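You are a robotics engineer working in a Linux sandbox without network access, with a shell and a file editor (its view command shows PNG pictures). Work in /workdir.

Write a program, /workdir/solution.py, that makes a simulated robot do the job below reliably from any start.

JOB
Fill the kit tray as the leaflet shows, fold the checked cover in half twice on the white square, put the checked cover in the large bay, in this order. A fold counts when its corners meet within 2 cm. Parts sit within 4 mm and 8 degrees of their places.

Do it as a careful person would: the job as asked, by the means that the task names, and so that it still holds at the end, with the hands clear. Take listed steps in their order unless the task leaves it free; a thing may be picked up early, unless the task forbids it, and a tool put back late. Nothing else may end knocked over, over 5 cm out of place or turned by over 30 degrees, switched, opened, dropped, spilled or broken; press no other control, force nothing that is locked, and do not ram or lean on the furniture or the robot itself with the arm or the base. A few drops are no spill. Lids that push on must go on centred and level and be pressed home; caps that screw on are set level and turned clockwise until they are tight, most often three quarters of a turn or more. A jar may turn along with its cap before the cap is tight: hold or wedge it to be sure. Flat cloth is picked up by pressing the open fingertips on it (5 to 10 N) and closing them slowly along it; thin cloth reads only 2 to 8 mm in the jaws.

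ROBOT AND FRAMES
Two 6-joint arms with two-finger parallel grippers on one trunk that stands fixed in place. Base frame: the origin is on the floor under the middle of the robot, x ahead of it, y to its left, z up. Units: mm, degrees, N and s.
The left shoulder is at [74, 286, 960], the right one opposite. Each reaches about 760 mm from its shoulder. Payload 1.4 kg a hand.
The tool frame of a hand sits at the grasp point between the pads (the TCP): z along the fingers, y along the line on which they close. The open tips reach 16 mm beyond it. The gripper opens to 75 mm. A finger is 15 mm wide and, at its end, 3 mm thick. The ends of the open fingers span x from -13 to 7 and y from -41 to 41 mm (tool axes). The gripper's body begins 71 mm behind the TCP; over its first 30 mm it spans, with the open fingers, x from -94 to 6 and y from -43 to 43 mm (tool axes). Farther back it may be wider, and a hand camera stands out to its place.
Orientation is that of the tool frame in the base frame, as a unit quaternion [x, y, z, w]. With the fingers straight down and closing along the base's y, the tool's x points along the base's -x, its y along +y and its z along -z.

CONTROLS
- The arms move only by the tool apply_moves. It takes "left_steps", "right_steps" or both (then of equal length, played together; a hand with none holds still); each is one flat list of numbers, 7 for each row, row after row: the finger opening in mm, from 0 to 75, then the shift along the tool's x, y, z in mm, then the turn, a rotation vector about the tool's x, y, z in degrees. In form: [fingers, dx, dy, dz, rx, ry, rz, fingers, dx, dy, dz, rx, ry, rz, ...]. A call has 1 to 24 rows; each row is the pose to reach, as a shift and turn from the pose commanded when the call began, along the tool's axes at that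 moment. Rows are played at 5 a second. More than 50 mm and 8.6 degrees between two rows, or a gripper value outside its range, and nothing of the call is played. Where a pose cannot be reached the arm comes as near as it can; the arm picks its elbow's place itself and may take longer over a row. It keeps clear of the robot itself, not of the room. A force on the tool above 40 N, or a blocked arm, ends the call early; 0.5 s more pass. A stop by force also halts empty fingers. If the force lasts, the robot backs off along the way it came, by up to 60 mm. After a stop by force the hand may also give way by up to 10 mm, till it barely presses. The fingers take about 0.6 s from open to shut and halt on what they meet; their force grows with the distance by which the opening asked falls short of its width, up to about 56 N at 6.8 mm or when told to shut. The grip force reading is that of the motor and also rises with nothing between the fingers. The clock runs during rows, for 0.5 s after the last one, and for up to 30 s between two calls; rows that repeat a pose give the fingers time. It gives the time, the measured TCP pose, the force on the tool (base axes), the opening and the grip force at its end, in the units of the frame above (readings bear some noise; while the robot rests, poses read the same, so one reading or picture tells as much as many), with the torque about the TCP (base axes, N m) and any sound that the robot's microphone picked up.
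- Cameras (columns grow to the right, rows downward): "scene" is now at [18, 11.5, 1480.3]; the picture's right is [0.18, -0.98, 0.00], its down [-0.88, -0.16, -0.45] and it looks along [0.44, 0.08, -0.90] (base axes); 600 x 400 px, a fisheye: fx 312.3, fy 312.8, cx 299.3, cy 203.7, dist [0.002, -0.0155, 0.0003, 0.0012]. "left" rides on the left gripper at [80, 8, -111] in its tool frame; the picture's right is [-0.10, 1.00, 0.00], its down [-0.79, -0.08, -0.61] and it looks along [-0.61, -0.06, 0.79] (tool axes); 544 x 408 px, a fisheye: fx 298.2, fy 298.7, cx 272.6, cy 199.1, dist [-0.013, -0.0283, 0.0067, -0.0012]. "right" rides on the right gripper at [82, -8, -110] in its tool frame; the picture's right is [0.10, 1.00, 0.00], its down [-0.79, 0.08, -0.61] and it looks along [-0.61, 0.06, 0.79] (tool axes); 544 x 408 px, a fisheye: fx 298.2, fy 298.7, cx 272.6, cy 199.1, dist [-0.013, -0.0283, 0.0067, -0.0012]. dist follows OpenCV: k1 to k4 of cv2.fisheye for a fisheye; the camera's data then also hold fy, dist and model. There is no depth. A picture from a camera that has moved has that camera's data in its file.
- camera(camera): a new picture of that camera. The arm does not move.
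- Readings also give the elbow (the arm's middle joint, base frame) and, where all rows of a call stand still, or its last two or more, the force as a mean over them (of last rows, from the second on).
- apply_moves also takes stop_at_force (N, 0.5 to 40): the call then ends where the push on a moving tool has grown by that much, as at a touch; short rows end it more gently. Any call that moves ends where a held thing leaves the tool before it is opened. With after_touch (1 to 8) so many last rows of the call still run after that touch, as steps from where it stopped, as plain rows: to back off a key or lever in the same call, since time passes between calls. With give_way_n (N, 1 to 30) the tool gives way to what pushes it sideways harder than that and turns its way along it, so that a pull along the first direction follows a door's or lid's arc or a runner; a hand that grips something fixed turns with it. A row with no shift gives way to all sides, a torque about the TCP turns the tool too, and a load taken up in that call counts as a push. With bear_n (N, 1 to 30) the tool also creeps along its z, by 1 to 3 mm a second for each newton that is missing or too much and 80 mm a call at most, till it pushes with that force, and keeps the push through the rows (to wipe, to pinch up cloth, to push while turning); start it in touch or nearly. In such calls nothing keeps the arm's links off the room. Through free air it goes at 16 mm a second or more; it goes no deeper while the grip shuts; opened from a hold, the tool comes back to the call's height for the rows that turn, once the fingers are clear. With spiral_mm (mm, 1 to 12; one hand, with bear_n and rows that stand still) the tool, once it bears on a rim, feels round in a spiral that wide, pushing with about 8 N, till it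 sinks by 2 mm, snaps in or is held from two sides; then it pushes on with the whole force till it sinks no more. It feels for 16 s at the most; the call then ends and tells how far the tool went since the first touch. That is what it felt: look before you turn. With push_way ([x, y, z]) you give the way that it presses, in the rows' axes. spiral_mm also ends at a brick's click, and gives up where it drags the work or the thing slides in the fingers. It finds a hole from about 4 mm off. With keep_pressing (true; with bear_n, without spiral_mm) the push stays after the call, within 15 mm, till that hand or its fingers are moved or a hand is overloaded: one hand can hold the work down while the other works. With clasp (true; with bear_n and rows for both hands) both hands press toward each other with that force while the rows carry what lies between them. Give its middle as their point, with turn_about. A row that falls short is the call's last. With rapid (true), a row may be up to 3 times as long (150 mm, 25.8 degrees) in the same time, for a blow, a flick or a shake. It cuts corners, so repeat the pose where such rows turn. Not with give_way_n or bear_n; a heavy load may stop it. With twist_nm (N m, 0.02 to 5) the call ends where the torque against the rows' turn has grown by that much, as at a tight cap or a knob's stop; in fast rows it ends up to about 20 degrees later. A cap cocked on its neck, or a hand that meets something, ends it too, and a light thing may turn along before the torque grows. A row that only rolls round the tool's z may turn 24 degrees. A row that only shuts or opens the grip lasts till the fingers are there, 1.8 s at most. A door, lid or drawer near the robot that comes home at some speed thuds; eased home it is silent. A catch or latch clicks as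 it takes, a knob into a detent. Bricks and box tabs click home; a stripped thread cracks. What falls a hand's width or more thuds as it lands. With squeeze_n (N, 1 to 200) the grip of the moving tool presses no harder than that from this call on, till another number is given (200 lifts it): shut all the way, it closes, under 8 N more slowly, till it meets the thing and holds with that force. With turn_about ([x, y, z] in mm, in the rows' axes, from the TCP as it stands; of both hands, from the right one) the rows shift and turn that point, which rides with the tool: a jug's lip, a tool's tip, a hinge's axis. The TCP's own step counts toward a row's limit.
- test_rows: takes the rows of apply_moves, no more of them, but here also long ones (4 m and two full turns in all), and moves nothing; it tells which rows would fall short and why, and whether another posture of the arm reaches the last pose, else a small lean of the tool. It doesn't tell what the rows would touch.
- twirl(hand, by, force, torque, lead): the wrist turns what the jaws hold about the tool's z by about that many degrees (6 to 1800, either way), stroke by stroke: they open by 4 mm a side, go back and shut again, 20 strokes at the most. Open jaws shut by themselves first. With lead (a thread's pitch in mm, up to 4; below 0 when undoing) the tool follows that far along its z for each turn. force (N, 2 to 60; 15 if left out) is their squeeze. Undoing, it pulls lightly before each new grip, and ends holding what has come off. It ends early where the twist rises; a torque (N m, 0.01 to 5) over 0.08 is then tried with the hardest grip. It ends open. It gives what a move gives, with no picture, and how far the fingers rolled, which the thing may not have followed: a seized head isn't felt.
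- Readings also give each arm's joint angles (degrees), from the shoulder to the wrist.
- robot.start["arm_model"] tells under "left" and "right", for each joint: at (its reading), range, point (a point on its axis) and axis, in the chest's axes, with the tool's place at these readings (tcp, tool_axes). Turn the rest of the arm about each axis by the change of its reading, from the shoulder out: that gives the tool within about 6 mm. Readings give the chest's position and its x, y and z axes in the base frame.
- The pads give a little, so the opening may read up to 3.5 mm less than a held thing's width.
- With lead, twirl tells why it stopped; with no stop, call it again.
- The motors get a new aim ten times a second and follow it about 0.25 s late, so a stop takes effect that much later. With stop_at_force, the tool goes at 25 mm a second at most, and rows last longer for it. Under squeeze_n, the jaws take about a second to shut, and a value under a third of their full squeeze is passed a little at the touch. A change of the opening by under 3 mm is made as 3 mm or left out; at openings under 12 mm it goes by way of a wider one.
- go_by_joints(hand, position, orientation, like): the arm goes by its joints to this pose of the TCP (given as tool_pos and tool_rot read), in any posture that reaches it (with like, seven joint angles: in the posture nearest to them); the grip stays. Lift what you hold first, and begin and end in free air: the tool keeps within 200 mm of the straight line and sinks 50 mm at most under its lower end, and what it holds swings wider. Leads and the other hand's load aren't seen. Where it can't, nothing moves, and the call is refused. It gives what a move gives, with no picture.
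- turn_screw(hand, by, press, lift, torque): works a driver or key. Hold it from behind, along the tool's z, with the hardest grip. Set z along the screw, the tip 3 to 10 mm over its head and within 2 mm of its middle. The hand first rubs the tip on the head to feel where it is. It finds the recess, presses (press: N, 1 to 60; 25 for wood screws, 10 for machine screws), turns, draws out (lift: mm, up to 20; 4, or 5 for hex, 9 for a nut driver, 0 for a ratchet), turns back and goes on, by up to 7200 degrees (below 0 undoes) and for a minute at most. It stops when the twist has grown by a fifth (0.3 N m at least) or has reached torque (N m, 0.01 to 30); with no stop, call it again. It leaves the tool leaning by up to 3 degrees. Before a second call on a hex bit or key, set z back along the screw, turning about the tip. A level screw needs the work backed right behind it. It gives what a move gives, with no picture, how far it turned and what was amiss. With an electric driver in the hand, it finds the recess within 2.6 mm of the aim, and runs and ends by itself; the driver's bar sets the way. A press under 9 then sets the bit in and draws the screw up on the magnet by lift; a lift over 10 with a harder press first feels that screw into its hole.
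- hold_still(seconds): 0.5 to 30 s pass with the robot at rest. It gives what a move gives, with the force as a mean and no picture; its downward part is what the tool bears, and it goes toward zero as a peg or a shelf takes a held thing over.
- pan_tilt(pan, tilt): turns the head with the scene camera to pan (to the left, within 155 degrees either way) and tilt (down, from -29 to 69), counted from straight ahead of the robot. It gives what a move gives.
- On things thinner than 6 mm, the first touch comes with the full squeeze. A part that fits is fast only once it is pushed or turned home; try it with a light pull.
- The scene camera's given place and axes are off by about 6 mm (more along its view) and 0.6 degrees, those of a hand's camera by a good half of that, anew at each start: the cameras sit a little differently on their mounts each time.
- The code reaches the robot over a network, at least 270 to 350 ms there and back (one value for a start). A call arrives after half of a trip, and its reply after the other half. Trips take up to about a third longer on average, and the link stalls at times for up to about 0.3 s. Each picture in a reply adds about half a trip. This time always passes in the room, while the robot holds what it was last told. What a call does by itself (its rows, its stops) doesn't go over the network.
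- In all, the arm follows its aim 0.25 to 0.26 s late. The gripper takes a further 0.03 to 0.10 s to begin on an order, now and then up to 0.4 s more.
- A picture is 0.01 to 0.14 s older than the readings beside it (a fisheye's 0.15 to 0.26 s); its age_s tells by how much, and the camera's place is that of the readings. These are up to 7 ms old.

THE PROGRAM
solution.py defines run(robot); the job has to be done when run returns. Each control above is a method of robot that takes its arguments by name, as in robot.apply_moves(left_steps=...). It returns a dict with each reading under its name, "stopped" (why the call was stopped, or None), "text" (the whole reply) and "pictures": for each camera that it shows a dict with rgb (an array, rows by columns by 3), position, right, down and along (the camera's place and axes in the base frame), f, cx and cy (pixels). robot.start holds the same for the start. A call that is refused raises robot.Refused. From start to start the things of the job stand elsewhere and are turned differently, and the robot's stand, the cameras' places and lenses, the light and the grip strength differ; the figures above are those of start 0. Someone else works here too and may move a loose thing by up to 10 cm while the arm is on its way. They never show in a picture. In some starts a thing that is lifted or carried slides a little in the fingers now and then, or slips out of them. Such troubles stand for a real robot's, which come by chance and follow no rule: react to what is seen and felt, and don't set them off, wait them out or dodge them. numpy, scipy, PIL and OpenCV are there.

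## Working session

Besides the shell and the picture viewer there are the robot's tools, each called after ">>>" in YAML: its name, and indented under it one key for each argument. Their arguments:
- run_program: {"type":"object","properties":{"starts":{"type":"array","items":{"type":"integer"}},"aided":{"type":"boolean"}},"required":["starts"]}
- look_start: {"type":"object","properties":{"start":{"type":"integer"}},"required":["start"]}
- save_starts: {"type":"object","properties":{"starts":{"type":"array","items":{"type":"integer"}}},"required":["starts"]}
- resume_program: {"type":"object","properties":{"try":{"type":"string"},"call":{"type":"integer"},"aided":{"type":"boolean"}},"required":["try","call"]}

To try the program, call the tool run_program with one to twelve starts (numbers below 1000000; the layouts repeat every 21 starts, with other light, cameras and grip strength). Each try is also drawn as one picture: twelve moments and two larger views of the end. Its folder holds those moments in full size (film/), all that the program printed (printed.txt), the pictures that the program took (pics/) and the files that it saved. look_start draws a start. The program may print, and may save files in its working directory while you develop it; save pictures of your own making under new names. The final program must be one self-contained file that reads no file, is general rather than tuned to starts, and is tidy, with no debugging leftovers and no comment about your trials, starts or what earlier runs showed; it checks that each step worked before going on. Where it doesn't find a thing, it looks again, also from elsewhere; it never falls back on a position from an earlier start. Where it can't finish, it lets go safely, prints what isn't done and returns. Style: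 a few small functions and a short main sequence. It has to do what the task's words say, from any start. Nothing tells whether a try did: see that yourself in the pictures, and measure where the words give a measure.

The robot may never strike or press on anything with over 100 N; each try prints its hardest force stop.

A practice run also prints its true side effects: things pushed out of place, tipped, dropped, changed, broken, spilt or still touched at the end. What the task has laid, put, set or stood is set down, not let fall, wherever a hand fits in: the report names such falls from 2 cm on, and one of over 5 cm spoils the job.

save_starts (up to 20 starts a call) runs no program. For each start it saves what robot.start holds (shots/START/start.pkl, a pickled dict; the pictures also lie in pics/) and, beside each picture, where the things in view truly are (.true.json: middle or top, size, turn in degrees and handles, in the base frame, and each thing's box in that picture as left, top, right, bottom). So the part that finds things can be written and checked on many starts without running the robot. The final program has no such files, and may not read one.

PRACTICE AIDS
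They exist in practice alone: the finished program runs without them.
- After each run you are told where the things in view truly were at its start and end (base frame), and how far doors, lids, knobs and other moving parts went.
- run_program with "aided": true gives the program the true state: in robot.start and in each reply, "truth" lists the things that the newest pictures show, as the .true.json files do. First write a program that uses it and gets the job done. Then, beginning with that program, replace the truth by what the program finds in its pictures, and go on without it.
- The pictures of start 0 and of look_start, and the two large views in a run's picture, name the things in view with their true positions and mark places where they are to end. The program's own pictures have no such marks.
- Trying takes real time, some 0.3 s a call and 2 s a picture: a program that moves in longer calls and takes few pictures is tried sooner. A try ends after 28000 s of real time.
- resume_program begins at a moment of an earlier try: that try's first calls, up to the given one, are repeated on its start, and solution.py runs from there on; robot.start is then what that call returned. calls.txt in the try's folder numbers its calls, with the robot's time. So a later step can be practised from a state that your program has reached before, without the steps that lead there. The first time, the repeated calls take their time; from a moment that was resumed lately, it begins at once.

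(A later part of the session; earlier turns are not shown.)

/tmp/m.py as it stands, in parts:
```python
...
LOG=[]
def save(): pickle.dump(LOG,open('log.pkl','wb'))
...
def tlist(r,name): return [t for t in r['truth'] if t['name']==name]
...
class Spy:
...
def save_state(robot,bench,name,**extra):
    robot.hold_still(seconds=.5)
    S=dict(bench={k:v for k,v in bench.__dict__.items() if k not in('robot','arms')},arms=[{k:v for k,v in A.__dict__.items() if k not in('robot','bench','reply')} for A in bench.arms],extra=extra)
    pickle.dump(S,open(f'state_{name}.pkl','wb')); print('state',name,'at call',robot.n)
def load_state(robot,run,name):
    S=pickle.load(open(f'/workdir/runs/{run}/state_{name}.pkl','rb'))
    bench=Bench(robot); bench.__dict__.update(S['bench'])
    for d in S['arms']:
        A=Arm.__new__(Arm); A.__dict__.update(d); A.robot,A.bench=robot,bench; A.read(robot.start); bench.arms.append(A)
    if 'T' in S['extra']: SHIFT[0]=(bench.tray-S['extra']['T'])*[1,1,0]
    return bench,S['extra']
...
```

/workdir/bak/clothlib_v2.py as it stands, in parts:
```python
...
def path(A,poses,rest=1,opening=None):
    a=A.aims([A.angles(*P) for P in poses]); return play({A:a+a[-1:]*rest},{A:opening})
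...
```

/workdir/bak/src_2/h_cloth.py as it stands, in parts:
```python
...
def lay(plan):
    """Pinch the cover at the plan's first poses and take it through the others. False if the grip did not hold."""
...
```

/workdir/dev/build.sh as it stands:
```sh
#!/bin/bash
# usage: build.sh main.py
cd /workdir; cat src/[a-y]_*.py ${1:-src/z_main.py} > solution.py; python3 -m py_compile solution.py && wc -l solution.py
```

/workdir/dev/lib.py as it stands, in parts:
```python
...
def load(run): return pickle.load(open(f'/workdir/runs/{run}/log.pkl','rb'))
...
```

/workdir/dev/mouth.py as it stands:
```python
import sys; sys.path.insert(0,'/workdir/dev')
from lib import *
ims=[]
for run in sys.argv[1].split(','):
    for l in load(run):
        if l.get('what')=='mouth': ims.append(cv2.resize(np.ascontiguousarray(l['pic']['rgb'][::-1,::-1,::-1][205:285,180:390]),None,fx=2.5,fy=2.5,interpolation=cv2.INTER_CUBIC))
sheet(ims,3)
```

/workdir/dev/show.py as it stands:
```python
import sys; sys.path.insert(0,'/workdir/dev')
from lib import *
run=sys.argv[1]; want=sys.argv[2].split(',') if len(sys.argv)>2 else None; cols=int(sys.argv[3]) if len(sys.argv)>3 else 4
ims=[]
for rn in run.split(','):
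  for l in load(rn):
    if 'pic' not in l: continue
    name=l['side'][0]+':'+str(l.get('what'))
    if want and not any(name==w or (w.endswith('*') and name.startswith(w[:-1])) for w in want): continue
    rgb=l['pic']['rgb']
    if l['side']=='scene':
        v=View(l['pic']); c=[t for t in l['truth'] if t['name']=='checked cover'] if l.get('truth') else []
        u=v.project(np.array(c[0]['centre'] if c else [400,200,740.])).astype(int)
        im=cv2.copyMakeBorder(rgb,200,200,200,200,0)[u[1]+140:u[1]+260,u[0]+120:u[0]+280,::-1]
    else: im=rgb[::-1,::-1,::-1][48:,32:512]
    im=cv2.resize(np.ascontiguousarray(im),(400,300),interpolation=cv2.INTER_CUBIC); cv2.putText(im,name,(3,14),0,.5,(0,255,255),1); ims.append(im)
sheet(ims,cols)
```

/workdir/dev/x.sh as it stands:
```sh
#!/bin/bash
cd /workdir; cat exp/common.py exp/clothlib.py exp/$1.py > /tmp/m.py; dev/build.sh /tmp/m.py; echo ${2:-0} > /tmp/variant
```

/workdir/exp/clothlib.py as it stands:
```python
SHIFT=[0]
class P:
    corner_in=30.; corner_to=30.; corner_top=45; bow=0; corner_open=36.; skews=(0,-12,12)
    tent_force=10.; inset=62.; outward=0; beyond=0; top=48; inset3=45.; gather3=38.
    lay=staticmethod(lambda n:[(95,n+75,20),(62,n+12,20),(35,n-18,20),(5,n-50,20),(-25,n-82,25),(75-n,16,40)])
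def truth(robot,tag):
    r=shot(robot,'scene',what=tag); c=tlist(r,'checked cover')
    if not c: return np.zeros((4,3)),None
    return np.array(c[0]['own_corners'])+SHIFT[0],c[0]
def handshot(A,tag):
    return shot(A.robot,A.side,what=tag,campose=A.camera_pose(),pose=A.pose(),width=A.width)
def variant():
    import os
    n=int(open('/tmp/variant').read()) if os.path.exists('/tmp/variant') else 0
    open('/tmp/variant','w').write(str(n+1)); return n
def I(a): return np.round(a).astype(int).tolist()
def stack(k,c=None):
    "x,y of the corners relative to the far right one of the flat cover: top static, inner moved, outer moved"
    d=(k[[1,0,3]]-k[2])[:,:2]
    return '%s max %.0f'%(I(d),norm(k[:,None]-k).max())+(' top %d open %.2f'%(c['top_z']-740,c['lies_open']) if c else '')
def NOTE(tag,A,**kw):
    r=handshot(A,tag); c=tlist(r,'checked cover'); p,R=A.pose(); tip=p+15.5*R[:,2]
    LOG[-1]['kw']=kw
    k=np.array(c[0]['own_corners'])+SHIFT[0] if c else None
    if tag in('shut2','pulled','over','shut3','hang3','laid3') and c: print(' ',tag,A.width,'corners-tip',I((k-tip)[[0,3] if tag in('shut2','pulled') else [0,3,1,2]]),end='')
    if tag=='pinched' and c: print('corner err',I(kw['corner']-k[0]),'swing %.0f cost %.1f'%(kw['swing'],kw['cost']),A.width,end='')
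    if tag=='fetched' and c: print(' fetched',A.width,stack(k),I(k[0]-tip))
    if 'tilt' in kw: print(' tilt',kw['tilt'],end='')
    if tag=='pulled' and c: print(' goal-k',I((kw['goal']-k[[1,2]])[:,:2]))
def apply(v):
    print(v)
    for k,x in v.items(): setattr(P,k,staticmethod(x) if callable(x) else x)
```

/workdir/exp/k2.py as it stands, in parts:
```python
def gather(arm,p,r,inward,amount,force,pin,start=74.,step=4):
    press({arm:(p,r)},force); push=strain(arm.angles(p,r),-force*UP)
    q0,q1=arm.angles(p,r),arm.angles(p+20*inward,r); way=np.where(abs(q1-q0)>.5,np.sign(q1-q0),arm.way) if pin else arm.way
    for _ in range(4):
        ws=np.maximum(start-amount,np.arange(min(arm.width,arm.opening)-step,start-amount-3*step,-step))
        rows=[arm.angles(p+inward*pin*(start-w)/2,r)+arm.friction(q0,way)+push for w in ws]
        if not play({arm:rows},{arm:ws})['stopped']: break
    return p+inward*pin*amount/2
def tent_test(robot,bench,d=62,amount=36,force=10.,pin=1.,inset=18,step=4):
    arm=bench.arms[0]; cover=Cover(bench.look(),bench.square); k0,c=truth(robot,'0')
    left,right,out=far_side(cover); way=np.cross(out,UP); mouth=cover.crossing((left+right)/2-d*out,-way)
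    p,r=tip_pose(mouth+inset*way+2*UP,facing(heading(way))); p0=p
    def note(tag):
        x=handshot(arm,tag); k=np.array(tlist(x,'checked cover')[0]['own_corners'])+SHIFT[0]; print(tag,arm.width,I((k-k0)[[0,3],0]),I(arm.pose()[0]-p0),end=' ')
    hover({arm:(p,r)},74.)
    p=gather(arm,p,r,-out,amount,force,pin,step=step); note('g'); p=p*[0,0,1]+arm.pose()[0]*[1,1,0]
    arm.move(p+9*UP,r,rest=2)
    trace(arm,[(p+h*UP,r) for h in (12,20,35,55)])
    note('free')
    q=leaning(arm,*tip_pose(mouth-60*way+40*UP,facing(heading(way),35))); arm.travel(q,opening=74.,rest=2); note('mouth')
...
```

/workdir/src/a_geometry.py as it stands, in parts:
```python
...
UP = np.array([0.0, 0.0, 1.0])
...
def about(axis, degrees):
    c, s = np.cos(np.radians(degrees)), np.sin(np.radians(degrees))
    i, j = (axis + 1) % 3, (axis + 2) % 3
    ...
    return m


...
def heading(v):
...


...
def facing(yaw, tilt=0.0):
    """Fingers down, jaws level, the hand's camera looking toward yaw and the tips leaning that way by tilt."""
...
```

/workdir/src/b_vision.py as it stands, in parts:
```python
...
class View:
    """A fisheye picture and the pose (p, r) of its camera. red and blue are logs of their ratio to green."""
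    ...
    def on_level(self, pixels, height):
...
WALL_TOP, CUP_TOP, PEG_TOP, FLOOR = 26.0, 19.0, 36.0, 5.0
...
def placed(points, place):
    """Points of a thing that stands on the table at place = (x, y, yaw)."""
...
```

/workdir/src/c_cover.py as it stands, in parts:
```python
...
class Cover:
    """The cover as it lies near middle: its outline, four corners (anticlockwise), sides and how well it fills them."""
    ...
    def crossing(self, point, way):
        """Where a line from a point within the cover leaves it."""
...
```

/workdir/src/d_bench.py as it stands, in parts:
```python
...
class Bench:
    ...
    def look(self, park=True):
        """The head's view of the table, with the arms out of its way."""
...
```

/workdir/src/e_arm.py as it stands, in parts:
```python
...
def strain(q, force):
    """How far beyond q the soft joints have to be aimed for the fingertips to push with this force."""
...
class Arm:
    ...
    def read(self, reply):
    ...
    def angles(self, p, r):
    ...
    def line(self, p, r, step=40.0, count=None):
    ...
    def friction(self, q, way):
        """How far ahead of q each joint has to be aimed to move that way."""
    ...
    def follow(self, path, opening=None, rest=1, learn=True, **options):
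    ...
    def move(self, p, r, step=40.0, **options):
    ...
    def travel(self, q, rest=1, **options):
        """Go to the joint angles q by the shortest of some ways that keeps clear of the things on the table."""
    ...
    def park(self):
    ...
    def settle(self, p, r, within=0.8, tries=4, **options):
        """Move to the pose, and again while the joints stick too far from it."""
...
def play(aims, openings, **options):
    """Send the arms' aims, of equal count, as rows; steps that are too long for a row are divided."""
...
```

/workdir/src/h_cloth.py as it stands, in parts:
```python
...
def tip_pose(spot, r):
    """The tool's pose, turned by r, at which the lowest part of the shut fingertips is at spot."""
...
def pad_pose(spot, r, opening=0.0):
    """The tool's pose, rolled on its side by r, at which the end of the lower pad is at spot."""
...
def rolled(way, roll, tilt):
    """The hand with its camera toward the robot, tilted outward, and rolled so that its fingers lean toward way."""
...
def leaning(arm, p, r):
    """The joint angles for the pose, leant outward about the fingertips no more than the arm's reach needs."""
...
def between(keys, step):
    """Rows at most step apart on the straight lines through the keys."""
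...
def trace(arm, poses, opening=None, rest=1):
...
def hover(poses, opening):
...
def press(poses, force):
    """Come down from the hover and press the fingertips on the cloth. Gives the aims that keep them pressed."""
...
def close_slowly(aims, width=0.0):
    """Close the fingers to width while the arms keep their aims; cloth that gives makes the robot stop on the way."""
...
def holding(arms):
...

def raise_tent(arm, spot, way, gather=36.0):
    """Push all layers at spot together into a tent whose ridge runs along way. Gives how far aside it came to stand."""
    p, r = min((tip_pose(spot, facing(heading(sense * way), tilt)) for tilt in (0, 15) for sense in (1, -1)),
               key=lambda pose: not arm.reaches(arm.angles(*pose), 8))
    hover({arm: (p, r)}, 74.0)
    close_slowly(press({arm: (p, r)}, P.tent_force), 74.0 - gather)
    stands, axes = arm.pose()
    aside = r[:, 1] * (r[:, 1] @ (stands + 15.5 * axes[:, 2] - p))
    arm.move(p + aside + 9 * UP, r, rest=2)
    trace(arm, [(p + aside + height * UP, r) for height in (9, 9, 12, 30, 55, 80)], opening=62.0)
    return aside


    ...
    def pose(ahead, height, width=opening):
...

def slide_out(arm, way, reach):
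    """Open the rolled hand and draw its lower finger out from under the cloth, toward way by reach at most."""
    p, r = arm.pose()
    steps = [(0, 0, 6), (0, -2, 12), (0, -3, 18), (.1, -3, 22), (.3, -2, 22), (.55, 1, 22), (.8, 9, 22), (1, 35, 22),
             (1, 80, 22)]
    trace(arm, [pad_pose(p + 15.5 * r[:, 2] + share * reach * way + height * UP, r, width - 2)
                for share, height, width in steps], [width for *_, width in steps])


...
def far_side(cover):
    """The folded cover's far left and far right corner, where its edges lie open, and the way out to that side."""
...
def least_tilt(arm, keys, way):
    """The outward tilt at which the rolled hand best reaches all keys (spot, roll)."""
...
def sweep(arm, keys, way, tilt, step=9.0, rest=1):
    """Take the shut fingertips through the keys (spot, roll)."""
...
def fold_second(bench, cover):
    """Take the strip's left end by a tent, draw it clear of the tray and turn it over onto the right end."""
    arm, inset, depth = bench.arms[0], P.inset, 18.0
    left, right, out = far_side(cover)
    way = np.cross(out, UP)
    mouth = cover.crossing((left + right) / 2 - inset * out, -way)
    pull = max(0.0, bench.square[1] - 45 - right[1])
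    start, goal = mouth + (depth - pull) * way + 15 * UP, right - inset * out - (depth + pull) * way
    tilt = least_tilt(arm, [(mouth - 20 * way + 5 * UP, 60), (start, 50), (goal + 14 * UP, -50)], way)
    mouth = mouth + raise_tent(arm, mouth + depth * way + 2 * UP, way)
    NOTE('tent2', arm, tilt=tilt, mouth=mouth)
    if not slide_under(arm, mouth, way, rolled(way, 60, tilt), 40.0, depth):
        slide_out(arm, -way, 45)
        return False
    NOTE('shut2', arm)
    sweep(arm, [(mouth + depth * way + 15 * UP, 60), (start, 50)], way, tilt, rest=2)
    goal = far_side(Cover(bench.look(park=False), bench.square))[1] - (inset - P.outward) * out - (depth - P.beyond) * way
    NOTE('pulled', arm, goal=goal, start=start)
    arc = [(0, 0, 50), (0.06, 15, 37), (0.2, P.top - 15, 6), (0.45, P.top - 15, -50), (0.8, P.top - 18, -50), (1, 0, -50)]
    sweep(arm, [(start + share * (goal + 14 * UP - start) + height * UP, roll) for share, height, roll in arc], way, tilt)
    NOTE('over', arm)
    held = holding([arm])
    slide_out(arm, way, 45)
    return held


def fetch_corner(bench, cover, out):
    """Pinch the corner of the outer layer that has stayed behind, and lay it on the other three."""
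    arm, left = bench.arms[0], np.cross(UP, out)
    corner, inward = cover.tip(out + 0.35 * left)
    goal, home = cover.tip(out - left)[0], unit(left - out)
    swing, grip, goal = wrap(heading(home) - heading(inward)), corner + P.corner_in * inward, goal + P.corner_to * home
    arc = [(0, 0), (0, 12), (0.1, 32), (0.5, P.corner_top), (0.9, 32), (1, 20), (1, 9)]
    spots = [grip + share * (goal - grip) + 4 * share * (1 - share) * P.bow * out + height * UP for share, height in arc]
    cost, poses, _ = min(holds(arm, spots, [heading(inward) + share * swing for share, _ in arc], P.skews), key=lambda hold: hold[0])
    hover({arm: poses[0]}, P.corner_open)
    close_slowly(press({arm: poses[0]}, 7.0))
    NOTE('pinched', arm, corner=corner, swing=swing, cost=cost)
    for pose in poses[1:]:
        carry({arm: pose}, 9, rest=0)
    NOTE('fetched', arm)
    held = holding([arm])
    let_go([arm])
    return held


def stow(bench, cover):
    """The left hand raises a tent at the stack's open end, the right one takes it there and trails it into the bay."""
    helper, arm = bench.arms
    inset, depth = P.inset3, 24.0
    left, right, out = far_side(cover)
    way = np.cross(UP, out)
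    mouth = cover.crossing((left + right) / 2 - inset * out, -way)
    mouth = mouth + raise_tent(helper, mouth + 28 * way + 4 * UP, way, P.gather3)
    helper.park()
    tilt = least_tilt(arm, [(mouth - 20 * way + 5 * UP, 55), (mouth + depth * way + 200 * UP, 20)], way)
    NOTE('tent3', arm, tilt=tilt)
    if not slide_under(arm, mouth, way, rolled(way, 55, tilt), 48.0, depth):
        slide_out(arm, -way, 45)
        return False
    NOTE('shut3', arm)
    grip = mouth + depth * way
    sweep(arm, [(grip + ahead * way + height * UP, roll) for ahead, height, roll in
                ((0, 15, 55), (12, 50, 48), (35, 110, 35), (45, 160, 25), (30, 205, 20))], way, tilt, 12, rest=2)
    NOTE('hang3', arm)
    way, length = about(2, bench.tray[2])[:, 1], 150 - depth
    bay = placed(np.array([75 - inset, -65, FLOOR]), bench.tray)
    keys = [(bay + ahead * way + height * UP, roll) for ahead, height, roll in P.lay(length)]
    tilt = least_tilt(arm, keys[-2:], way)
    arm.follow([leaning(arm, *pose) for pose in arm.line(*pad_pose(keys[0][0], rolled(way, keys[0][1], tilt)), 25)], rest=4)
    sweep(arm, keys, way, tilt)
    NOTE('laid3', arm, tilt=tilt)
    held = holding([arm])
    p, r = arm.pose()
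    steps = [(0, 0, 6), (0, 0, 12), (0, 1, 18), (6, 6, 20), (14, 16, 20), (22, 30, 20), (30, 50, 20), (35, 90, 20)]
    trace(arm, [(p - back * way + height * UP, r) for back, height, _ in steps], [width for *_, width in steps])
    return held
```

View /workdir/m.png

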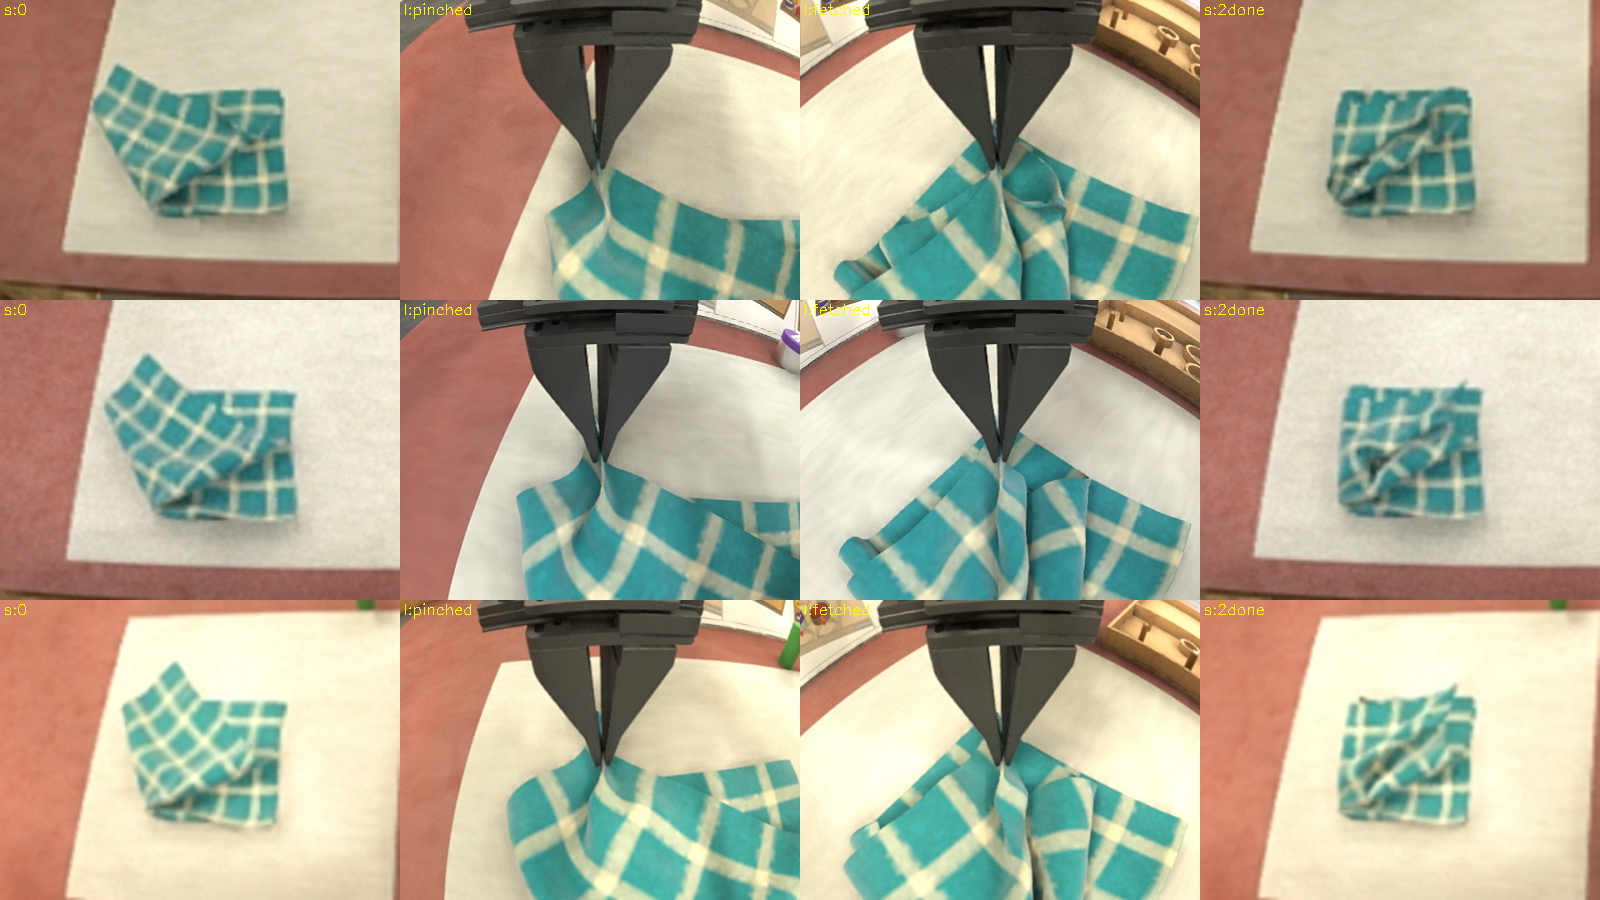

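```bash
cd /workdir; python3 - <<'E'
s=open('exp/k2.py').read()
s=s[:s.index('def tent_test')]+'''
def tent_test(robot,bench,d=62,amount=36,force=10.,pin=1.,inset=18,step=4,start=74.):
    arm=bench.arms[0]; cover=Cover(bench.look(),bench.square); k0,c=truth(robot,'0')
    left,right,out=far_side(cover); way=np.cross(out,UP); mouth=cover.crossing((left+right)/2-d*out,-way)
    p,r=tip_pose(mouth+inset*way+2*UP,facing(heading(way))); p0=p
    def note(tag):
        x=handshot(arm,tag); k=np.array(tlist(x,'checked cover')[0]['own_corners'])+SHIFT[0]; print(tag,arm.width,I((k-k0)[[0,3],0]),I(arm.pose()[0]-p0),end=' '); LOG[-1]['kw']=dict(mouth=mouth,way=way)
    hover({arm:(p,r)},start)
    p=gather(arm,p,r,-out,amount,force,pin,start,step=step); note('g'); p=p*[0,0,1]+arm.pose()[0]*[1,1,0]
    arm.move(p+9*UP,r,rest=2)
    trace(arm,[(p+h*UP,r) for h in (12,20,35,55)])
    q=leaning(arm,*tip_pose(mouth-60*way+40*UP,facing(heading(way),35))); arm.travel(q,opening=74.,rest=2); note('mouth')
A=dict(d=76,amount=22,force=14.,start=66.); B=dict(d=76,amount=26,force=14.,pin=0)
VAR=[('059_start9',A),('059_start9',B),('059_start1',A),('059_start2',A),('059_start6',A)]
def run(robot):
  try:
    name,a=VAR[variant()]; print(a)
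    robot=Spy(robot); bench,ex=load_state(robot,name,'strip')
    tent_test(robot,bench,**a)
  finally: save()
'''
open('exp/k2.py','w').write(s)
E
dev/x.sh k2
```

```text
1209 solution.py
```

>>> resume_program:
  try: "059_start9"
  call: 75
  aided: true

```text
start 9: the program ran to its end; ended at 217 s after 12 calls; force stops 0; side effects: none; picture: runs/070_start9/film.png
truly, at the start (base frame, mm): thread spool middle [698.0, -395.0, 768.0], turned 22.0 degrees; thread spool middle [553.0, -143.0, 768.0], turned -168.0 degrees; braid reel middle [395.0, -449.0, 760.0], turned -39.0 degrees; needle tube middle [520.0, -239.0, 769.0], turned -92.0 degrees; button tin middle [634.0, 46.0, 760.0], turned 123.0 degrees; pincushion middle [612.0, -322.0, 763.0], turned -173.0 degrees; checked cover middle [429.0, 167.0, 741.0], its own corners [[261.0, 311.0, 741.0], [285.0, 10.0, 742.0], [588.0, 28.0, 741.0], [564.0, 330.0, 741.0]], 100% lying open; white square top [435.0, 140.0, 740.0], turned -90.0 degrees; large bay top [375.0, -290.0, 745.0], turned -90.0 degrees; kit tray middle [375.0, -225.0, 758.0], turned -90.0 degrees
truly, at the end (base frame, mm): thread spool middle [698.0, -395.0, 768.0], turned 22.0 degrees; thread spool middle [553.0, -143.0, 768.0], turned -168.0 degrees; braid reel middle [395.0, -449.0, 760.0], turned -39.0 degrees; needle tube middle [520.0, -239.0, 769.0], turned -92.0 degrees; button tin middle [634.0, 46.0, 760.0], turned 123.0 degrees; pincushion middle [612.0, -322.0, 763.0], turned -173.0 degrees; checked cover middle [354.0, 167.0, 742.0], its own corners [[411.0, 327.0, 741.0], [433.0, 25.0, 741.0], [437.0, 22.0, 742.0], [410.0, 323.0, 743.0]], 52% lying open; white square top [435.0,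 140.0, 740.0], turned -90.0 degrees; large bay top [375.0, -290.0, 745.0], turned -90.0 degrees
{'d': 76, 'amount': 22, 'force': 14.0, 'start': 66.0}
g 41.8 [-19, -19] [-9, 0, 1] mouth 73.6 [-15, -14] [0, 83, 41]
```

>>> resume_program:
  try: "059_start9"
  call: 75
  aided: true

```text
start 9: the program ran to its end; ended at 218 s after 13 calls; force stops 0; side effects: none; picture: runs/071_start9/film.png
truly, at the start (base frame, mm): thread spool middle [698.0, -395.0, 768.0], turned 22.0 degrees; thread spool middle [553.0, -143.0, 768.0], turned -168.0 degrees; braid reel middle [395.0, -449.0, 760.0], turned -39.0 degrees; needle tube middle [520.0, -239.0, 769.0], turned -92.0 degrees; button tin middle [634.0, 46.0, 760.0], turned 123.0 degrees; pincushion middle [612.0, -322.0, 763.0], turned -173.0 degrees; checked cover middle [429.0, 167.0, 741.0], its own corners [[261.0, 311.0, 741.0], [285.0, 10.0, 742.0], [588.0, 28.0, 741.0], [564.0, 330.0, 741.0]], 100% lying open; white square top [435.0, 140.0, 740.0], turned -90.0 degrees; large bay top [375.0, -290.0, 745.0], turned -90.0 degrees; kit tray middle [375.0, -225.0, 758.0], turned -90.0 degrees
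truly, at the end (base frame, mm): thread spool middle [698.0, -395.0, 768.0], turned 22.0 degrees; thread spool middle [553.0, -143.0, 768.0], turned -168.0 degrees; braid reel middle [395.0, -449.0, 760.0], turned -39.0 degrees; needle tube middle [520.0, -239.0, 769.0], turned -92.0 degrees; button tin middle [634.0, 46.0, 760.0], turned 123.0 degrees; pincushion middle [612.0, -322.0, 763.0], turned -173.0 degrees; checked cover middle [356.0, 166.0, 743.0], its own corners [[416.0, 325.0, 741.0], [432.0, 23.0, 741.0], [435.0, 20.0, 742.0], [415.0, 321.0, 743.0]], 51% lying open; white square top [435.0, 140.0, 740.0], turned -90.0 degrees; large bay top [375.0, -290.0, 745.0], turned -90.0 degrees
{'d': 76, 'amount': 26, 'force': 14.0, 'pin': 0}
g 48.1 [-14, -13] [3, -2, 1] mouth 74.2 [-10, -9] [0, 84, 41]
```

>>> resume_program:
  try: "059_start1"
  call: 77
  aided: true

```text
start 1: the program ran to its end; ended at 229 s after 13 calls; force stops 0; side effects: none; picture: runs/072_start1/film.png
truly, at the start (base frame, mm): thread spool middle [525.0, -154.0, 768.0], turned -146.0 degrees; thread spool middle [674.0, -300.0, 768.0], turned -95.0 degrees; braid reel middle [589.0, -328.0, 760.0], turned -99.0 degrees; needle tube middle [514.0, -433.0, 769.0], turned -73.0 degrees; button tin middle [587.0, -66.0, 760.0], turned 68.0 degrees; pincushion middle [568.0, -243.0, 763.0], turned 92.0 degrees; checked cover middle [466.0, 197.0, 741.0], its own corners [[303.0, 347.0, 741.0], [316.0, 45.0, 742.0], [620.0, 53.0, 741.0], [606.0, 355.0, 741.0]], 100% lying open; white square top [435.0, 190.0, 740.0], turned -90.0 degrees; large bay top [375.0, -240.0, 745.0], turned -90.0 degrees; kit tray middle [375.0, -175.0, 758.0], turned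 -90.0 degrees
truly, at the end (base frame, mm): thread spool middle [525.0, -154.0, 768.0], turned -146.0 degrees; thread spool middle [674.0, -300.0, 768.0], turned -95.0 degrees; braid reel middle [589.0, -328.0, 760.0], turned -99.0 degrees; needle tube middle [514.0, -433.0, 769.0], turned -73.0 degrees; button tin middle [587.0, -66.0, 760.0], turned 68.0 degrees; pincushion middle [568.0, -243.0, 763.0], turned 92.0 degrees; checked cover middle [348.0, 215.0, 742.0], its own corners [[404.0, 377.0, 742.0], [431.0, 76.0, 741.0], [433.0, 72.0, 742.0], [404.0, 372.0, 743.0]], 52% lying open; white square top [435.0, 190.0, 740.0], turned -90.0 degrees; large bay top [375.0, -240.0, 745.0], turned -90.0 degrees
{'d': 76, 'amount': 22, 'force': 14.0, 'start': 66.0}
g 44.0 [-19, -19] [-8, 0, 1] ## 11 run>tent_test>travel>follow>play  ['r as the arm can: row 15 (row 15: joint 6 at its end (1 is at the shoulder); short by 21.0 mm and 3.0 degrees)']
mouth 74.0 [-9, -9] [9, 92, 100]
```

```bash
cd /workdir; python3 dev/mouth.py 070_start9,071_start9,072_start1
```

```text
(no output)
```

View /workdir/m.png

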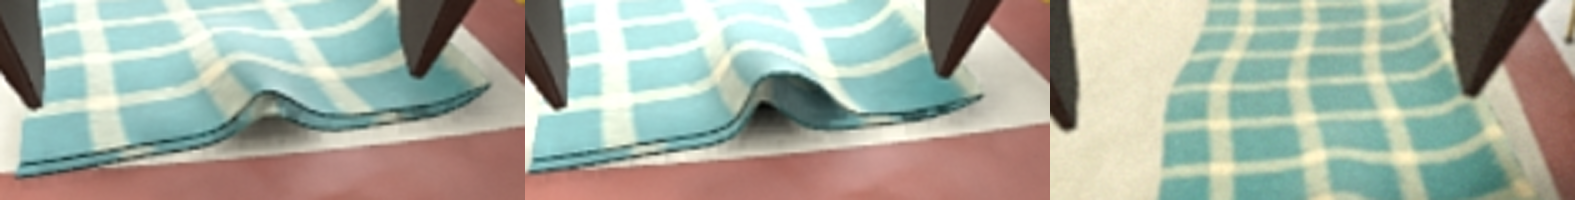

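```bash
cd /workdir; python3 - <<'E'
import sys; sys.path.insert(0,'/workdir/dev')
from lib import *
for run,apex,base in (('070_start9',(270,110),(272,135)),('071_start9',(240,103),(243,138)),('060_start9',(200*2.5/3,140*2.5/3),(200*2.5/3,182*2.5/3))):
    l=[l for l in load(run) if l.get('what')=='mouth'][0]; v=View(l['pic']); v.p,v.r=l['campose']
    px=lambda u:np.array([543-(180+u[0]/2.5),407-(205+u[1]/2.5)])
    a,b=v.on_level(px(apex),0),v.on_level(px(base),0); g=[l for l in load(run) if l.get('what')=='g'][0]
    print(run,a,b,l.get('kw'),g['pose'][0]+15.5*g['pose'][1][:,2],v.p)
E
python3 - <<'E'
s=open('/workdir/src/h_cloth.py').read()
a=s.index('def raise_tent'); b=s.index('def slide_out')
s=s[:a]+'''def gather(arm, p, r, toward, opening, amount):
    """Press the open fingertips on all layers, and draw the one toward the other so that a low tent rises between."""
    hover({arm: (p, r)}, opening)
    press({arm: (p, r)}, P.tent_force)
    q = arm.angles(p, r)
    moving = arm.angles(p + 20 * toward, r) - q
    extra = arm.friction(q, np.where(abs(moving) > 0.5, np.sign(moving), arm.way)) + strain(q, -P.tent_force * UP)
    for _ in range(3):
        shut = np.minimum(amount, np.arange(opening - min(arm.width, opening) + 4, amount + 12, 4))
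        if not play({arm: [arm.angles(p + toward * s / 2, r) + extra for s in shut]}, {arm: opening - shut})['stopped']:
            break
    stands, axes = arm.pose()
    return toward * (toward @ (stands + 15.5 * axes[:, 2] - p - 15.5 * r[:, 2]))


def slide_under(arm, mouth, way, r, opening, depth):
    """Slide the lower finger along the table into the tent's mouth."""
    def pose(ahead, height):
        return pad_pose(mouth + ahead * way + height * UP, r, opening)
    arm.travel(leaning(arm, *pose(-32, 60)), opening=opening)
    arm.move(*pose(-26, 14), 15)
    arm.settle(*pose(-22, 6), 1.5, 3)
    NOTE('mouth', arm)
    trace(arm, [pose(ahead, P.scrape) for ahead in np.arange(-18, depth + 4, 4)], rest=2)
    NOTE('in', arm, aim=pose(depth, P.scrape))


def shut_on(arm, spot, r):
    """Shut the rolled hand so that the upper finger comes down on the lower one, which rises to spot."""
    widths = np.linspace(arm.opening, 0, 9)[1:]
    aims = arm.aims([arm.angles(*pad_pose(spot - 10 * UP * width / arm.opening, r, width)) for width in widths])
    play({arm: aims}, {arm: widths})
    close_slowly({arm: aims[-1]})
    return holding([arm])


'''+s[b:]
s=s.replace('''    mouth = mouth + raise_tent(arm, mouth + depth * way + 2 * UP, way)
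    NOTE('tent2', arm, tilt=tilt, mouth=mouth)
    if not slide_under(arm, mouth, way, rolled(way, 60, tilt), 40.0, depth):
''','''    p, r = tip_pose(mouth + depth * way + 2 * UP, facing(heading(way)))
    aside = gather(arm, p, r, -out, P.open2, P.amount2)
    arm.move(p + aside + 9 * UP, r, rest=2)
    trace(arm, [(p + aside + height * UP, r) for height in (12, 20, 35, 55, 80)])
    mouth, start = mouth + aside + P.shift2 * out, start + aside + P.shift2 * out
    NOTE('tent2', arm, tilt=tilt, mouth=mouth)
    slide_under(arm, mouth, way, rolled(way, 60, tilt), 40.0, depth)
    if not shut_on(arm, mouth + depth * way + 15 * UP, rolled(way, 60, tilt)):
''')
s=s.replace('''(start, 50)], way, tilt, rest=2)''','''(start + 15 * UP, 50)], way, tilt, rest=2)''')
a=s.index('def fetch_corner'); b=s.index('def stow')
open('/workdir/bak/fetch_corner.py','w').write(s[a:b]); s=s[:a]+s[b:]
open('/workdir/src/h_cloth.py','w').write(s)
s=open('/workdir/exp/clothlib.py').read()
s=s.replace("corner_in=30.; corner_to=30.; corner_top=45; bow=0; corner_open=36.; skews=(0,-12,12)","scrape=-2; open2=66.; amount2=24.; shift2=0").replace("tent_force=10.; inset=62.","tent_force=14.; inset=76.")
s=s.replace("    if 'tilt' in kw","    if tag=='in': print(' in',I(p-kw['aim'][0]),end='')\n    if 'tilt' in kw")
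open('/workdir/exp/clothlib.py','w').write(s)
E
cat > exp/k4.py <<'E'
VAR=[('059_start9',{}),('059_start1',{}),('059_start2',{}),('059_start6',{})]
def run(robot):
  try:
    name,a=VAR[variant()]; apply(a)
    robot=Spy(robot); bench,ex=load_state(robot,name,'strip')
    cover=Cover(bench.look(),bench.square)
    ok=fold_second(bench,cover); cover=Cover(bench.look(),bench.square); k,c=truth(robot,'2done')
    print('\n=>',ok,stack(k,c),cover.sides,'%.2f'%cover.filled); save_state(robot,bench,'folded',T=ex['T'])
  finally: save()
E
dev/x.sh k4
```

```text
070_start9 [337.12 285.76 740.  ] [338.47 302.69 740.  ] {'mouth': array([352.04, 303.1 , 740.  ]), 'way': array([ 0.02, -1.  ,  0.  ])} [344.11 284.65 743.43] [357.91 497.42 843.57]
071_start9 [346.36 281.   740.  ] [347.38 305.13 740.  ] {'mouth': array([352.04, 303.1 , 740.  ]), 'way': array([ 0.02, -1.  ,  0.  ])} [355.7  282.98 743.3 ] [357.74 498.9  843.48]
060_start9 [382.   287.85 740.  ] [381.77 310.79 740.  ] None [365.09 287.8  743.29] [370.69 498.46 841.86]
1184 solution.py
```

```bash
cd /workdir; sed -i 's/shift2=0/shift2=-4/' exp/clothlib.py; dev/x.sh k4
```

```text
1184 solution.py
```

>>> resume_program:
  try: "059_start9"
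  call: 75
  aided: true

```text
start 9: the program ran to its end; ended at 259 s after 32 calls; force stops 0; side effects: none; picture: runs/073_start9/film.png
truly, at the start (base frame, mm): thread spool middle [698.0, -395.0, 768.0], turned 22.0 degrees; thread spool middle [553.0, -143.0, 768.0], turned -168.0 degrees; braid reel middle [395.0, -449.0, 760.0], turned -39.0 degrees; needle tube middle [520.0, -239.0, 769.0], turned -92.0 degrees; button tin middle [634.0, 46.0, 760.0], turned 123.0 degrees; pincushion middle [612.0, -322.0, 763.0], turned -173.0 degrees; checked cover middle [429.0, 167.0, 741.0], its own corners [[261.0, 311.0, 741.0], [285.0, 10.0, 742.0], [588.0, 28.0, 741.0], [564.0, 330.0, 741.0]], 100% lying open; white square top [435.0, 140.0, 740.0], turned -90.0 degrees; large bay top [375.0, -290.0, 745.0], turned -90.0 degrees; kit tray middle [375.0, -225.0, 758.0], turned -90.0 degrees
truly, at the end (base frame, mm): thread spool middle [698.0, -395.0, 768.0], turned 22.0 degrees; thread spool middle [553.0, -143.0, 768.0], turned -168.0 degrees; braid reel middle [395.0, -449.0, 760.0], turned -39.0 degrees; needle tube middle [520.0, -239.0, 769.0], turned -92.0 degrees; button tin middle [634.0, 46.0, 760.0], turned 123.0 degrees; pincushion middle [612.0, -322.0, 763.0], turned -173.0 degrees; checked cover middle [357.0, 164.0, 745.0], its own corners [[425.0, 97.0, 746.0], [430.0, 99.0, 741.0], [434.0, 96.0, 742.0], [432.0, 94.0, 743.0]], 27% lying open; white square top [435.0, 140.0, 740.0], turned -90.0 degrees; large bay top [375.0, -290.0, 745.0], turned -90.0 degrees; fabric roll middle [380.0, 905.0, 775.0], turned -90.0 degrees; fabric roll middle [455.0, 905.0, 775.0], turned -90.0 degrees; fabric roll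 middle [380.0, 980.0, 775.0], turned -90.0 degrees
{}
 tilt 20 in [5, 4, 6]  shut2 4.0 corners-tip [[47, 32, -16], [51, 25, -14]]  pulled 2.5 corners-tip [[43, 30, -28], [48, 25, -23]] goal-k [[-74, 17], [-77, 19]]
  over 2.3 corners-tip [[57, -8, 26], [62, -20, 3], [71, -15, -14], [75, -18, -13]]
=> True [[-4, 3], [-9, 1], [-2, -2]] max 10 top 29 open 0.27 [155.7 156.5] 0.88
state folded at call 32
```

>>> resume_program:
  try: "059_start1"
  call: 77
  aided: true

```text
start 1: the program ran to its end; ended at 268 s after 30 calls; force stops 0; side effects: none; picture: runs/074_start1/film.png
truly, at the start (base frame, mm): thread spool middle [525.0, -154.0, 768.0], turned -146.0 degrees; thread spool middle [674.0, -300.0, 768.0], turned -95.0 degrees; braid reel middle [589.0, -328.0, 760.0], turned -99.0 degrees; needle tube middle [514.0, -433.0, 769.0], turned -73.0 degrees; button tin middle [587.0, -66.0, 760.0], turned 68.0 degrees; pincushion middle [568.0, -243.0, 763.0], turned 92.0 degrees; checked cover middle [466.0, 197.0, 741.0], its own corners [[303.0, 347.0, 741.0], [316.0, 45.0, 742.0], [620.0, 53.0, 741.0], [606.0, 355.0, 741.0]], 100% lying open; white square top [435.0, 190.0, 740.0], turned -90.0 degrees; large bay top [375.0, -240.0, 745.0], turned -90.0 degrees; kit tray middle [375.0, -175.0, 758.0], turned -90.0 degrees
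truly, at the end (base frame, mm): thread spool middle [525.0, -154.0, 768.0], turned -146.0 degrees; thread spool middle [674.0, -300.0, 768.0], turned -95.0 degrees; braid reel middle [589.0, -328.0, 760.0], turned -99.0 degrees; needle tube middle [514.0, -433.0, 769.0], turned -73.0 degrees; button tin middle [587.0, -66.0, 760.0], turned 68.0 degrees; pincushion middle [568.0, -243.0, 763.0], turned 92.0 degrees; checked cover middle [352.0, 213.0, 746.0], its own corners [[428.0, 149.0, 746.0], [428.0, 146.0, 741.0], [430.0, 143.0, 742.0], [428.0, 148.0, 744.0]], 28% lying open; white square top [435.0, 190.0, 740.0], turned -90.0 degrees; large bay top [375.0, -240.0, 745.0], turned -90.0 degrees; fabric roll middle [380.0, 955.0, 775.0], turned -90.0 degrees
{}
 tilt 12 in [4, 7, 5]  shut2 2.6 corners-tip [[65, 33, -4], [69, 28, -7]]  pulled 2.6 corners-tip [[67, 29, 2], [71, 27, 0]] goal-k [[-73, 13], [-76, 16]]
  over 2.6 corners-tip [[67, -15, -6], [72, -14, -8], [74, -15, -13], [76, -18, -12]]
=> True [[-2, 3], [-2, 6], [-2, 5]] max 7 top 30 open 0.28 [152.1 156.8] 0.89
state folded at call 30
```

>>> resume_program:
  try: "059_start2"
  call: 75
  aided: true

```text
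start 2: the program ran to its end; ended at 261 s after 31 calls; force stops 0; side effects: none; picture: runs/075_start2/film.png
truly, at the start (base frame, mm): thread spool middle [500.0, -15.0, 768.0], turned 65.0 degrees; thread spool middle [560.0, -70.0, 768.0], turned -77.0 degrees; braid reel middle [584.0, 31.0, 760.0], turned 19.0 degrees; needle tube middle [577.0, 160.0, 769.0], turned 54.0 degrees; button tin middle [470.0, 76.0, 760.0], turned 22.0 degrees; pincushion middle [583.0, -137.0, 763.0], turned 15.0 degrees; checked cover middle [362.0, 318.0, 741.0], its own corners [[232.0, 498.0, 741.0], [184.0, 200.0, 742.0], [483.0, 145.0, 741.0], [531.0, 444.0, 741.0]], 100% lying open; white square top [385.0, 290.0, 740.0], turned -90.0 degrees; large bay top [325.0, -140.0, 745.0], turned -90.0 degrees; leaflet middle [738.0, 162.0, 873.0], turned -89.0 degrees; kit tray middle [325.0, -75.0, 758.0], turned -90.0 degrees
truly, at the end (base frame, mm): thread spool middle [500.0, -15.0, 768.0], turned 65.0 degrees; thread spool middle [560.0, -70.0, 768.0], turned -77.0 degrees; braid reel middle [584.0, 31.0, 760.0], turned 19.0 degrees; needle tube middle [577.0, 160.0, 769.0], turned 54.0 degrees; button tin middle [470.0, 76.0, 760.0], turned 22.0 degrees; pincushion middle [583.0, -137.0, 763.0], turned 15.0 degrees; checked cover middle [355.0, 312.0, 745.0], its own corners [[429.0, 242.0, 746.0], [425.0, 245.0, 741.0], [429.0, 243.0, 742.0], [429.0, 243.0, 744.0]], 27% lying open; white square top [385.0, 290.0, 740.0], turned -90.0 degrees; large bay top [325.0, -140.0, 745.0], turned -90.0 degrees
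{}
 tilt 20 in [3, 8, 6]  shut2 2.4 corners-tip [[76, 35, -9], [76, 32, -9]]  pulled 2.4 corners-tip [[76, 33, -12], [77, 31, -11]] goal-k [[-76, 18], [-81, 19]]
  over 2.4 corners-tip [[80, -21, -4], [80, -20, -10], [78, -18, -13], [82, -20, -12]]
=> True [[-4, 2], [0, -1], [0, 0]] max 7 top 30 open 0.27 [151.7 155.9] 0.87
state folded at call 31
```

```bash
cd /workdir; python3 dev/show.py 073_start9,074_start1,075_start2 'l:mouth,l:in,l:pulled,s:2done' 4
```

```text
(no output)
```

View /workdir/m.png

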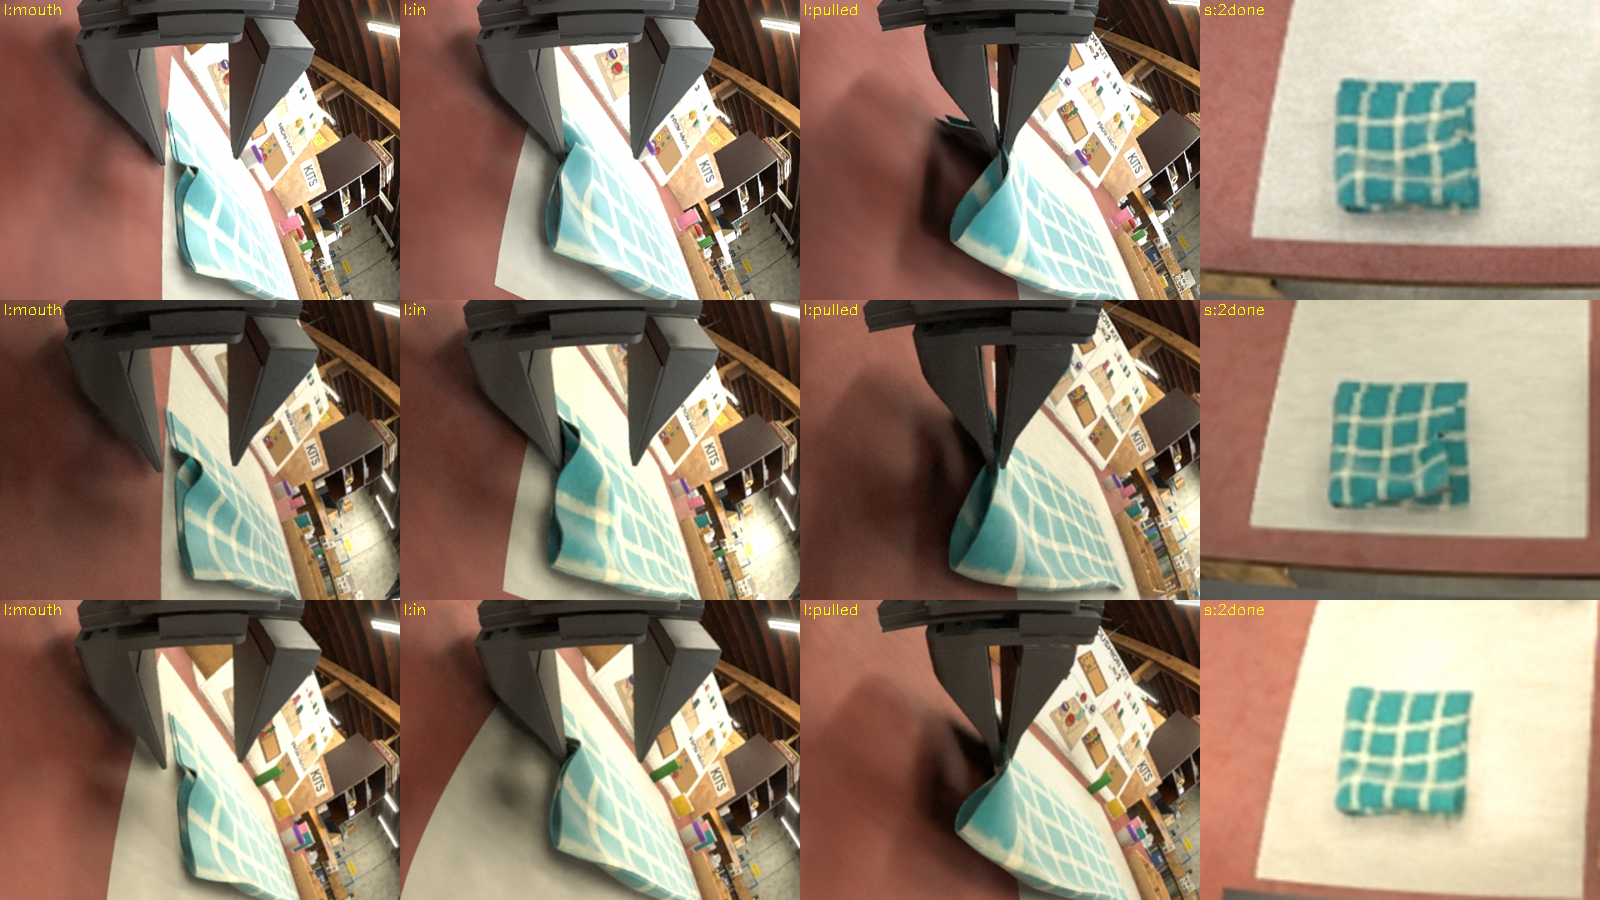

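```bash
cd /workdir; python3 - <<'E'
s=open('/workdir/src/h_cloth.py').read()
a=s.index('def stow')
s=s[:a]+'''def stow(bench, cover):
    """The left hand raises a tent at the stack's open end, the right one takes it there and trails it into the bay."""
    helper, arm = bench.arms
    inset, depth = P.inset3, P.depth3
    left, right, out = far_side(cover)
    way = np.cross(UP, out)
    mouth = cover.crossing((left + right) / 2 - inset * out, -way)
    p, r = tip_pose(mouth + P.in3 * way + 4 * UP, facing(heading(-way), P.tilt3))
    aside = gather(helper, p, r, -out, P.open3, P.amount3)
    NOTE('g3', helper)

    def leave():
        helper.move(p + aside + 9 * UP, r, rest=2)
        trace(helper, [(p + aside + height * UP, r) for height in (12, 20, 35, 55, 80)])
        NOTE('tent3', helper)
        helper.park()
    if not P.held:
        leave()
    mouth = mouth + aside + P.shift3 * out
    tilt = least_tilt(arm, [(mouth - 25 * way + 5 * UP, 60), (mouth + depth * way + 200 * UP, 20)], way)
    slide_under(arm, mouth, way, rolled(way, 60, tilt), 44.0, P.first3 if P.held else depth)
    if P.held:
        leave()
        trace(arm, [pad_pose(mouth + ahead * way + 3 * UP, rolled(way, 60, tilt), 44.0) for ahead in np.arange(P.first3, depth + 4, 4)])
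    grip = mouth + depth * way
    if not shut_on(arm, grip + 15 * UP, rolled(way, 60, tilt)):
        slide_out(arm, -way, 45)
        return False
    NOTE('shut3', arm, tilt=tilt)
    sweep(arm, [(grip + ahead * way + height * UP, roll) for ahead, height, roll in
                ((0, 15, 60), (14, 45, 35), (42, 80, 15), (70, 120, 10), (70, 160, 10), (50, 205, 10))], way, tilt, 12, rest=2)
    NOTE('hang3', arm)
    way, length = about(2, bench.tray[2])[:, 1], 150 - depth
    bay = placed(np.array([75 - inset, -65, FLOOR]), bench.tray)
    keys = [(bay + ahead * way + height * UP, roll) for ahead, height, roll in P.lay(length)]
    tilt = least_tilt(arm, keys[-2:], way)
    arm.follow([leaning(arm, *pose) for pose in arm.line(*pad_pose(keys[0][0], rolled(way, keys[0][1], tilt)), 25)], rest=4)
    sweep(arm, keys[:4], way, tilt)
    NOTE('mid3', arm)
    sweep(arm, keys[3:], way, tilt)
    NOTE('laid3', arm, tilt=tilt)
    held = holding([arm])
    p, r = arm.pose()
    steps = [(0, 0, 6), (0, 0, 12), (0, 1, 18), (6, 6, 20), (14, 16, 20), (22, 30, 20), (30, 50, 20), (35, 90, 20)]
    trace(arm, [(p - back * way + height * UP, r) for back, height, _ in steps], [width for *_, width in steps])
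    return held
'''
open('/workdir/src/h_cloth.py','w').write(s)
s=open('/workdir/exp/clothlib.py').read()
s=s.replace("inset3=45.; gather3=38.","inset3=70.; depth3=24.; in3=22.; tilt3=0; open3=66.; amount3=24.; shift3=-4; held=0; first3=12")
s=s.replace("[(95,n+75,20),(62,n+12,20),(35,n-18,20),(5,n-50,20),(-25,n-82,25),(75-n,16,40)]","[(85,n+75,0),(68,n+12,0),(38,n-18,0),(5,n-50,0),(-25,n-82,5),(75-n+4,20,20),(75-n,14,30)]")
s=s.replace("if tag in('shut2',","if tag in('g3','tent3') and c: print(' ',tag,stack(k),end='')\n    if tag in('shut2',")
open('/workdir/exp/clothlib.py','w').write(s)
E
cat > exp/k5.py <<'E'
VAR=[('073_start9',{}),('074_start1',{}),('075_start2',{})]
def run(robot):
  try:
    name,a=VAR[variant()]; apply(a)
    robot=Spy(robot); bench,ex=load_state(robot,name,'folded')
    cover=Cover(bench.look(),bench.square)
    ok=stow(bench,cover); bench.look(); k,c=truth(robot,'3done')
    print('\n=>',ok,stack(k,c),'in bay',I(np.array(c['centre'])-tlist(LOG[-1],'large bay')[0]['top']))
  finally: save()
E
dev/x.sh k5; tail -2 runs/073_start9/calls.txt | cut -c1-100
```

```text
106 257.1 s camera
107 258.6 s hold_still  File "solution.py", line 1183
    if tag in('shut2','pulled','over','shut3','hang3','laid3') and c: print(' ',tag,A.width,'corners-tip',I((k-tip)[[0,3] if tag in('g3','tent3') and c: print(' ',tag,stack(k),end='')
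                                                                                                                                                       ^
SyntaxError: invalid syntax
```

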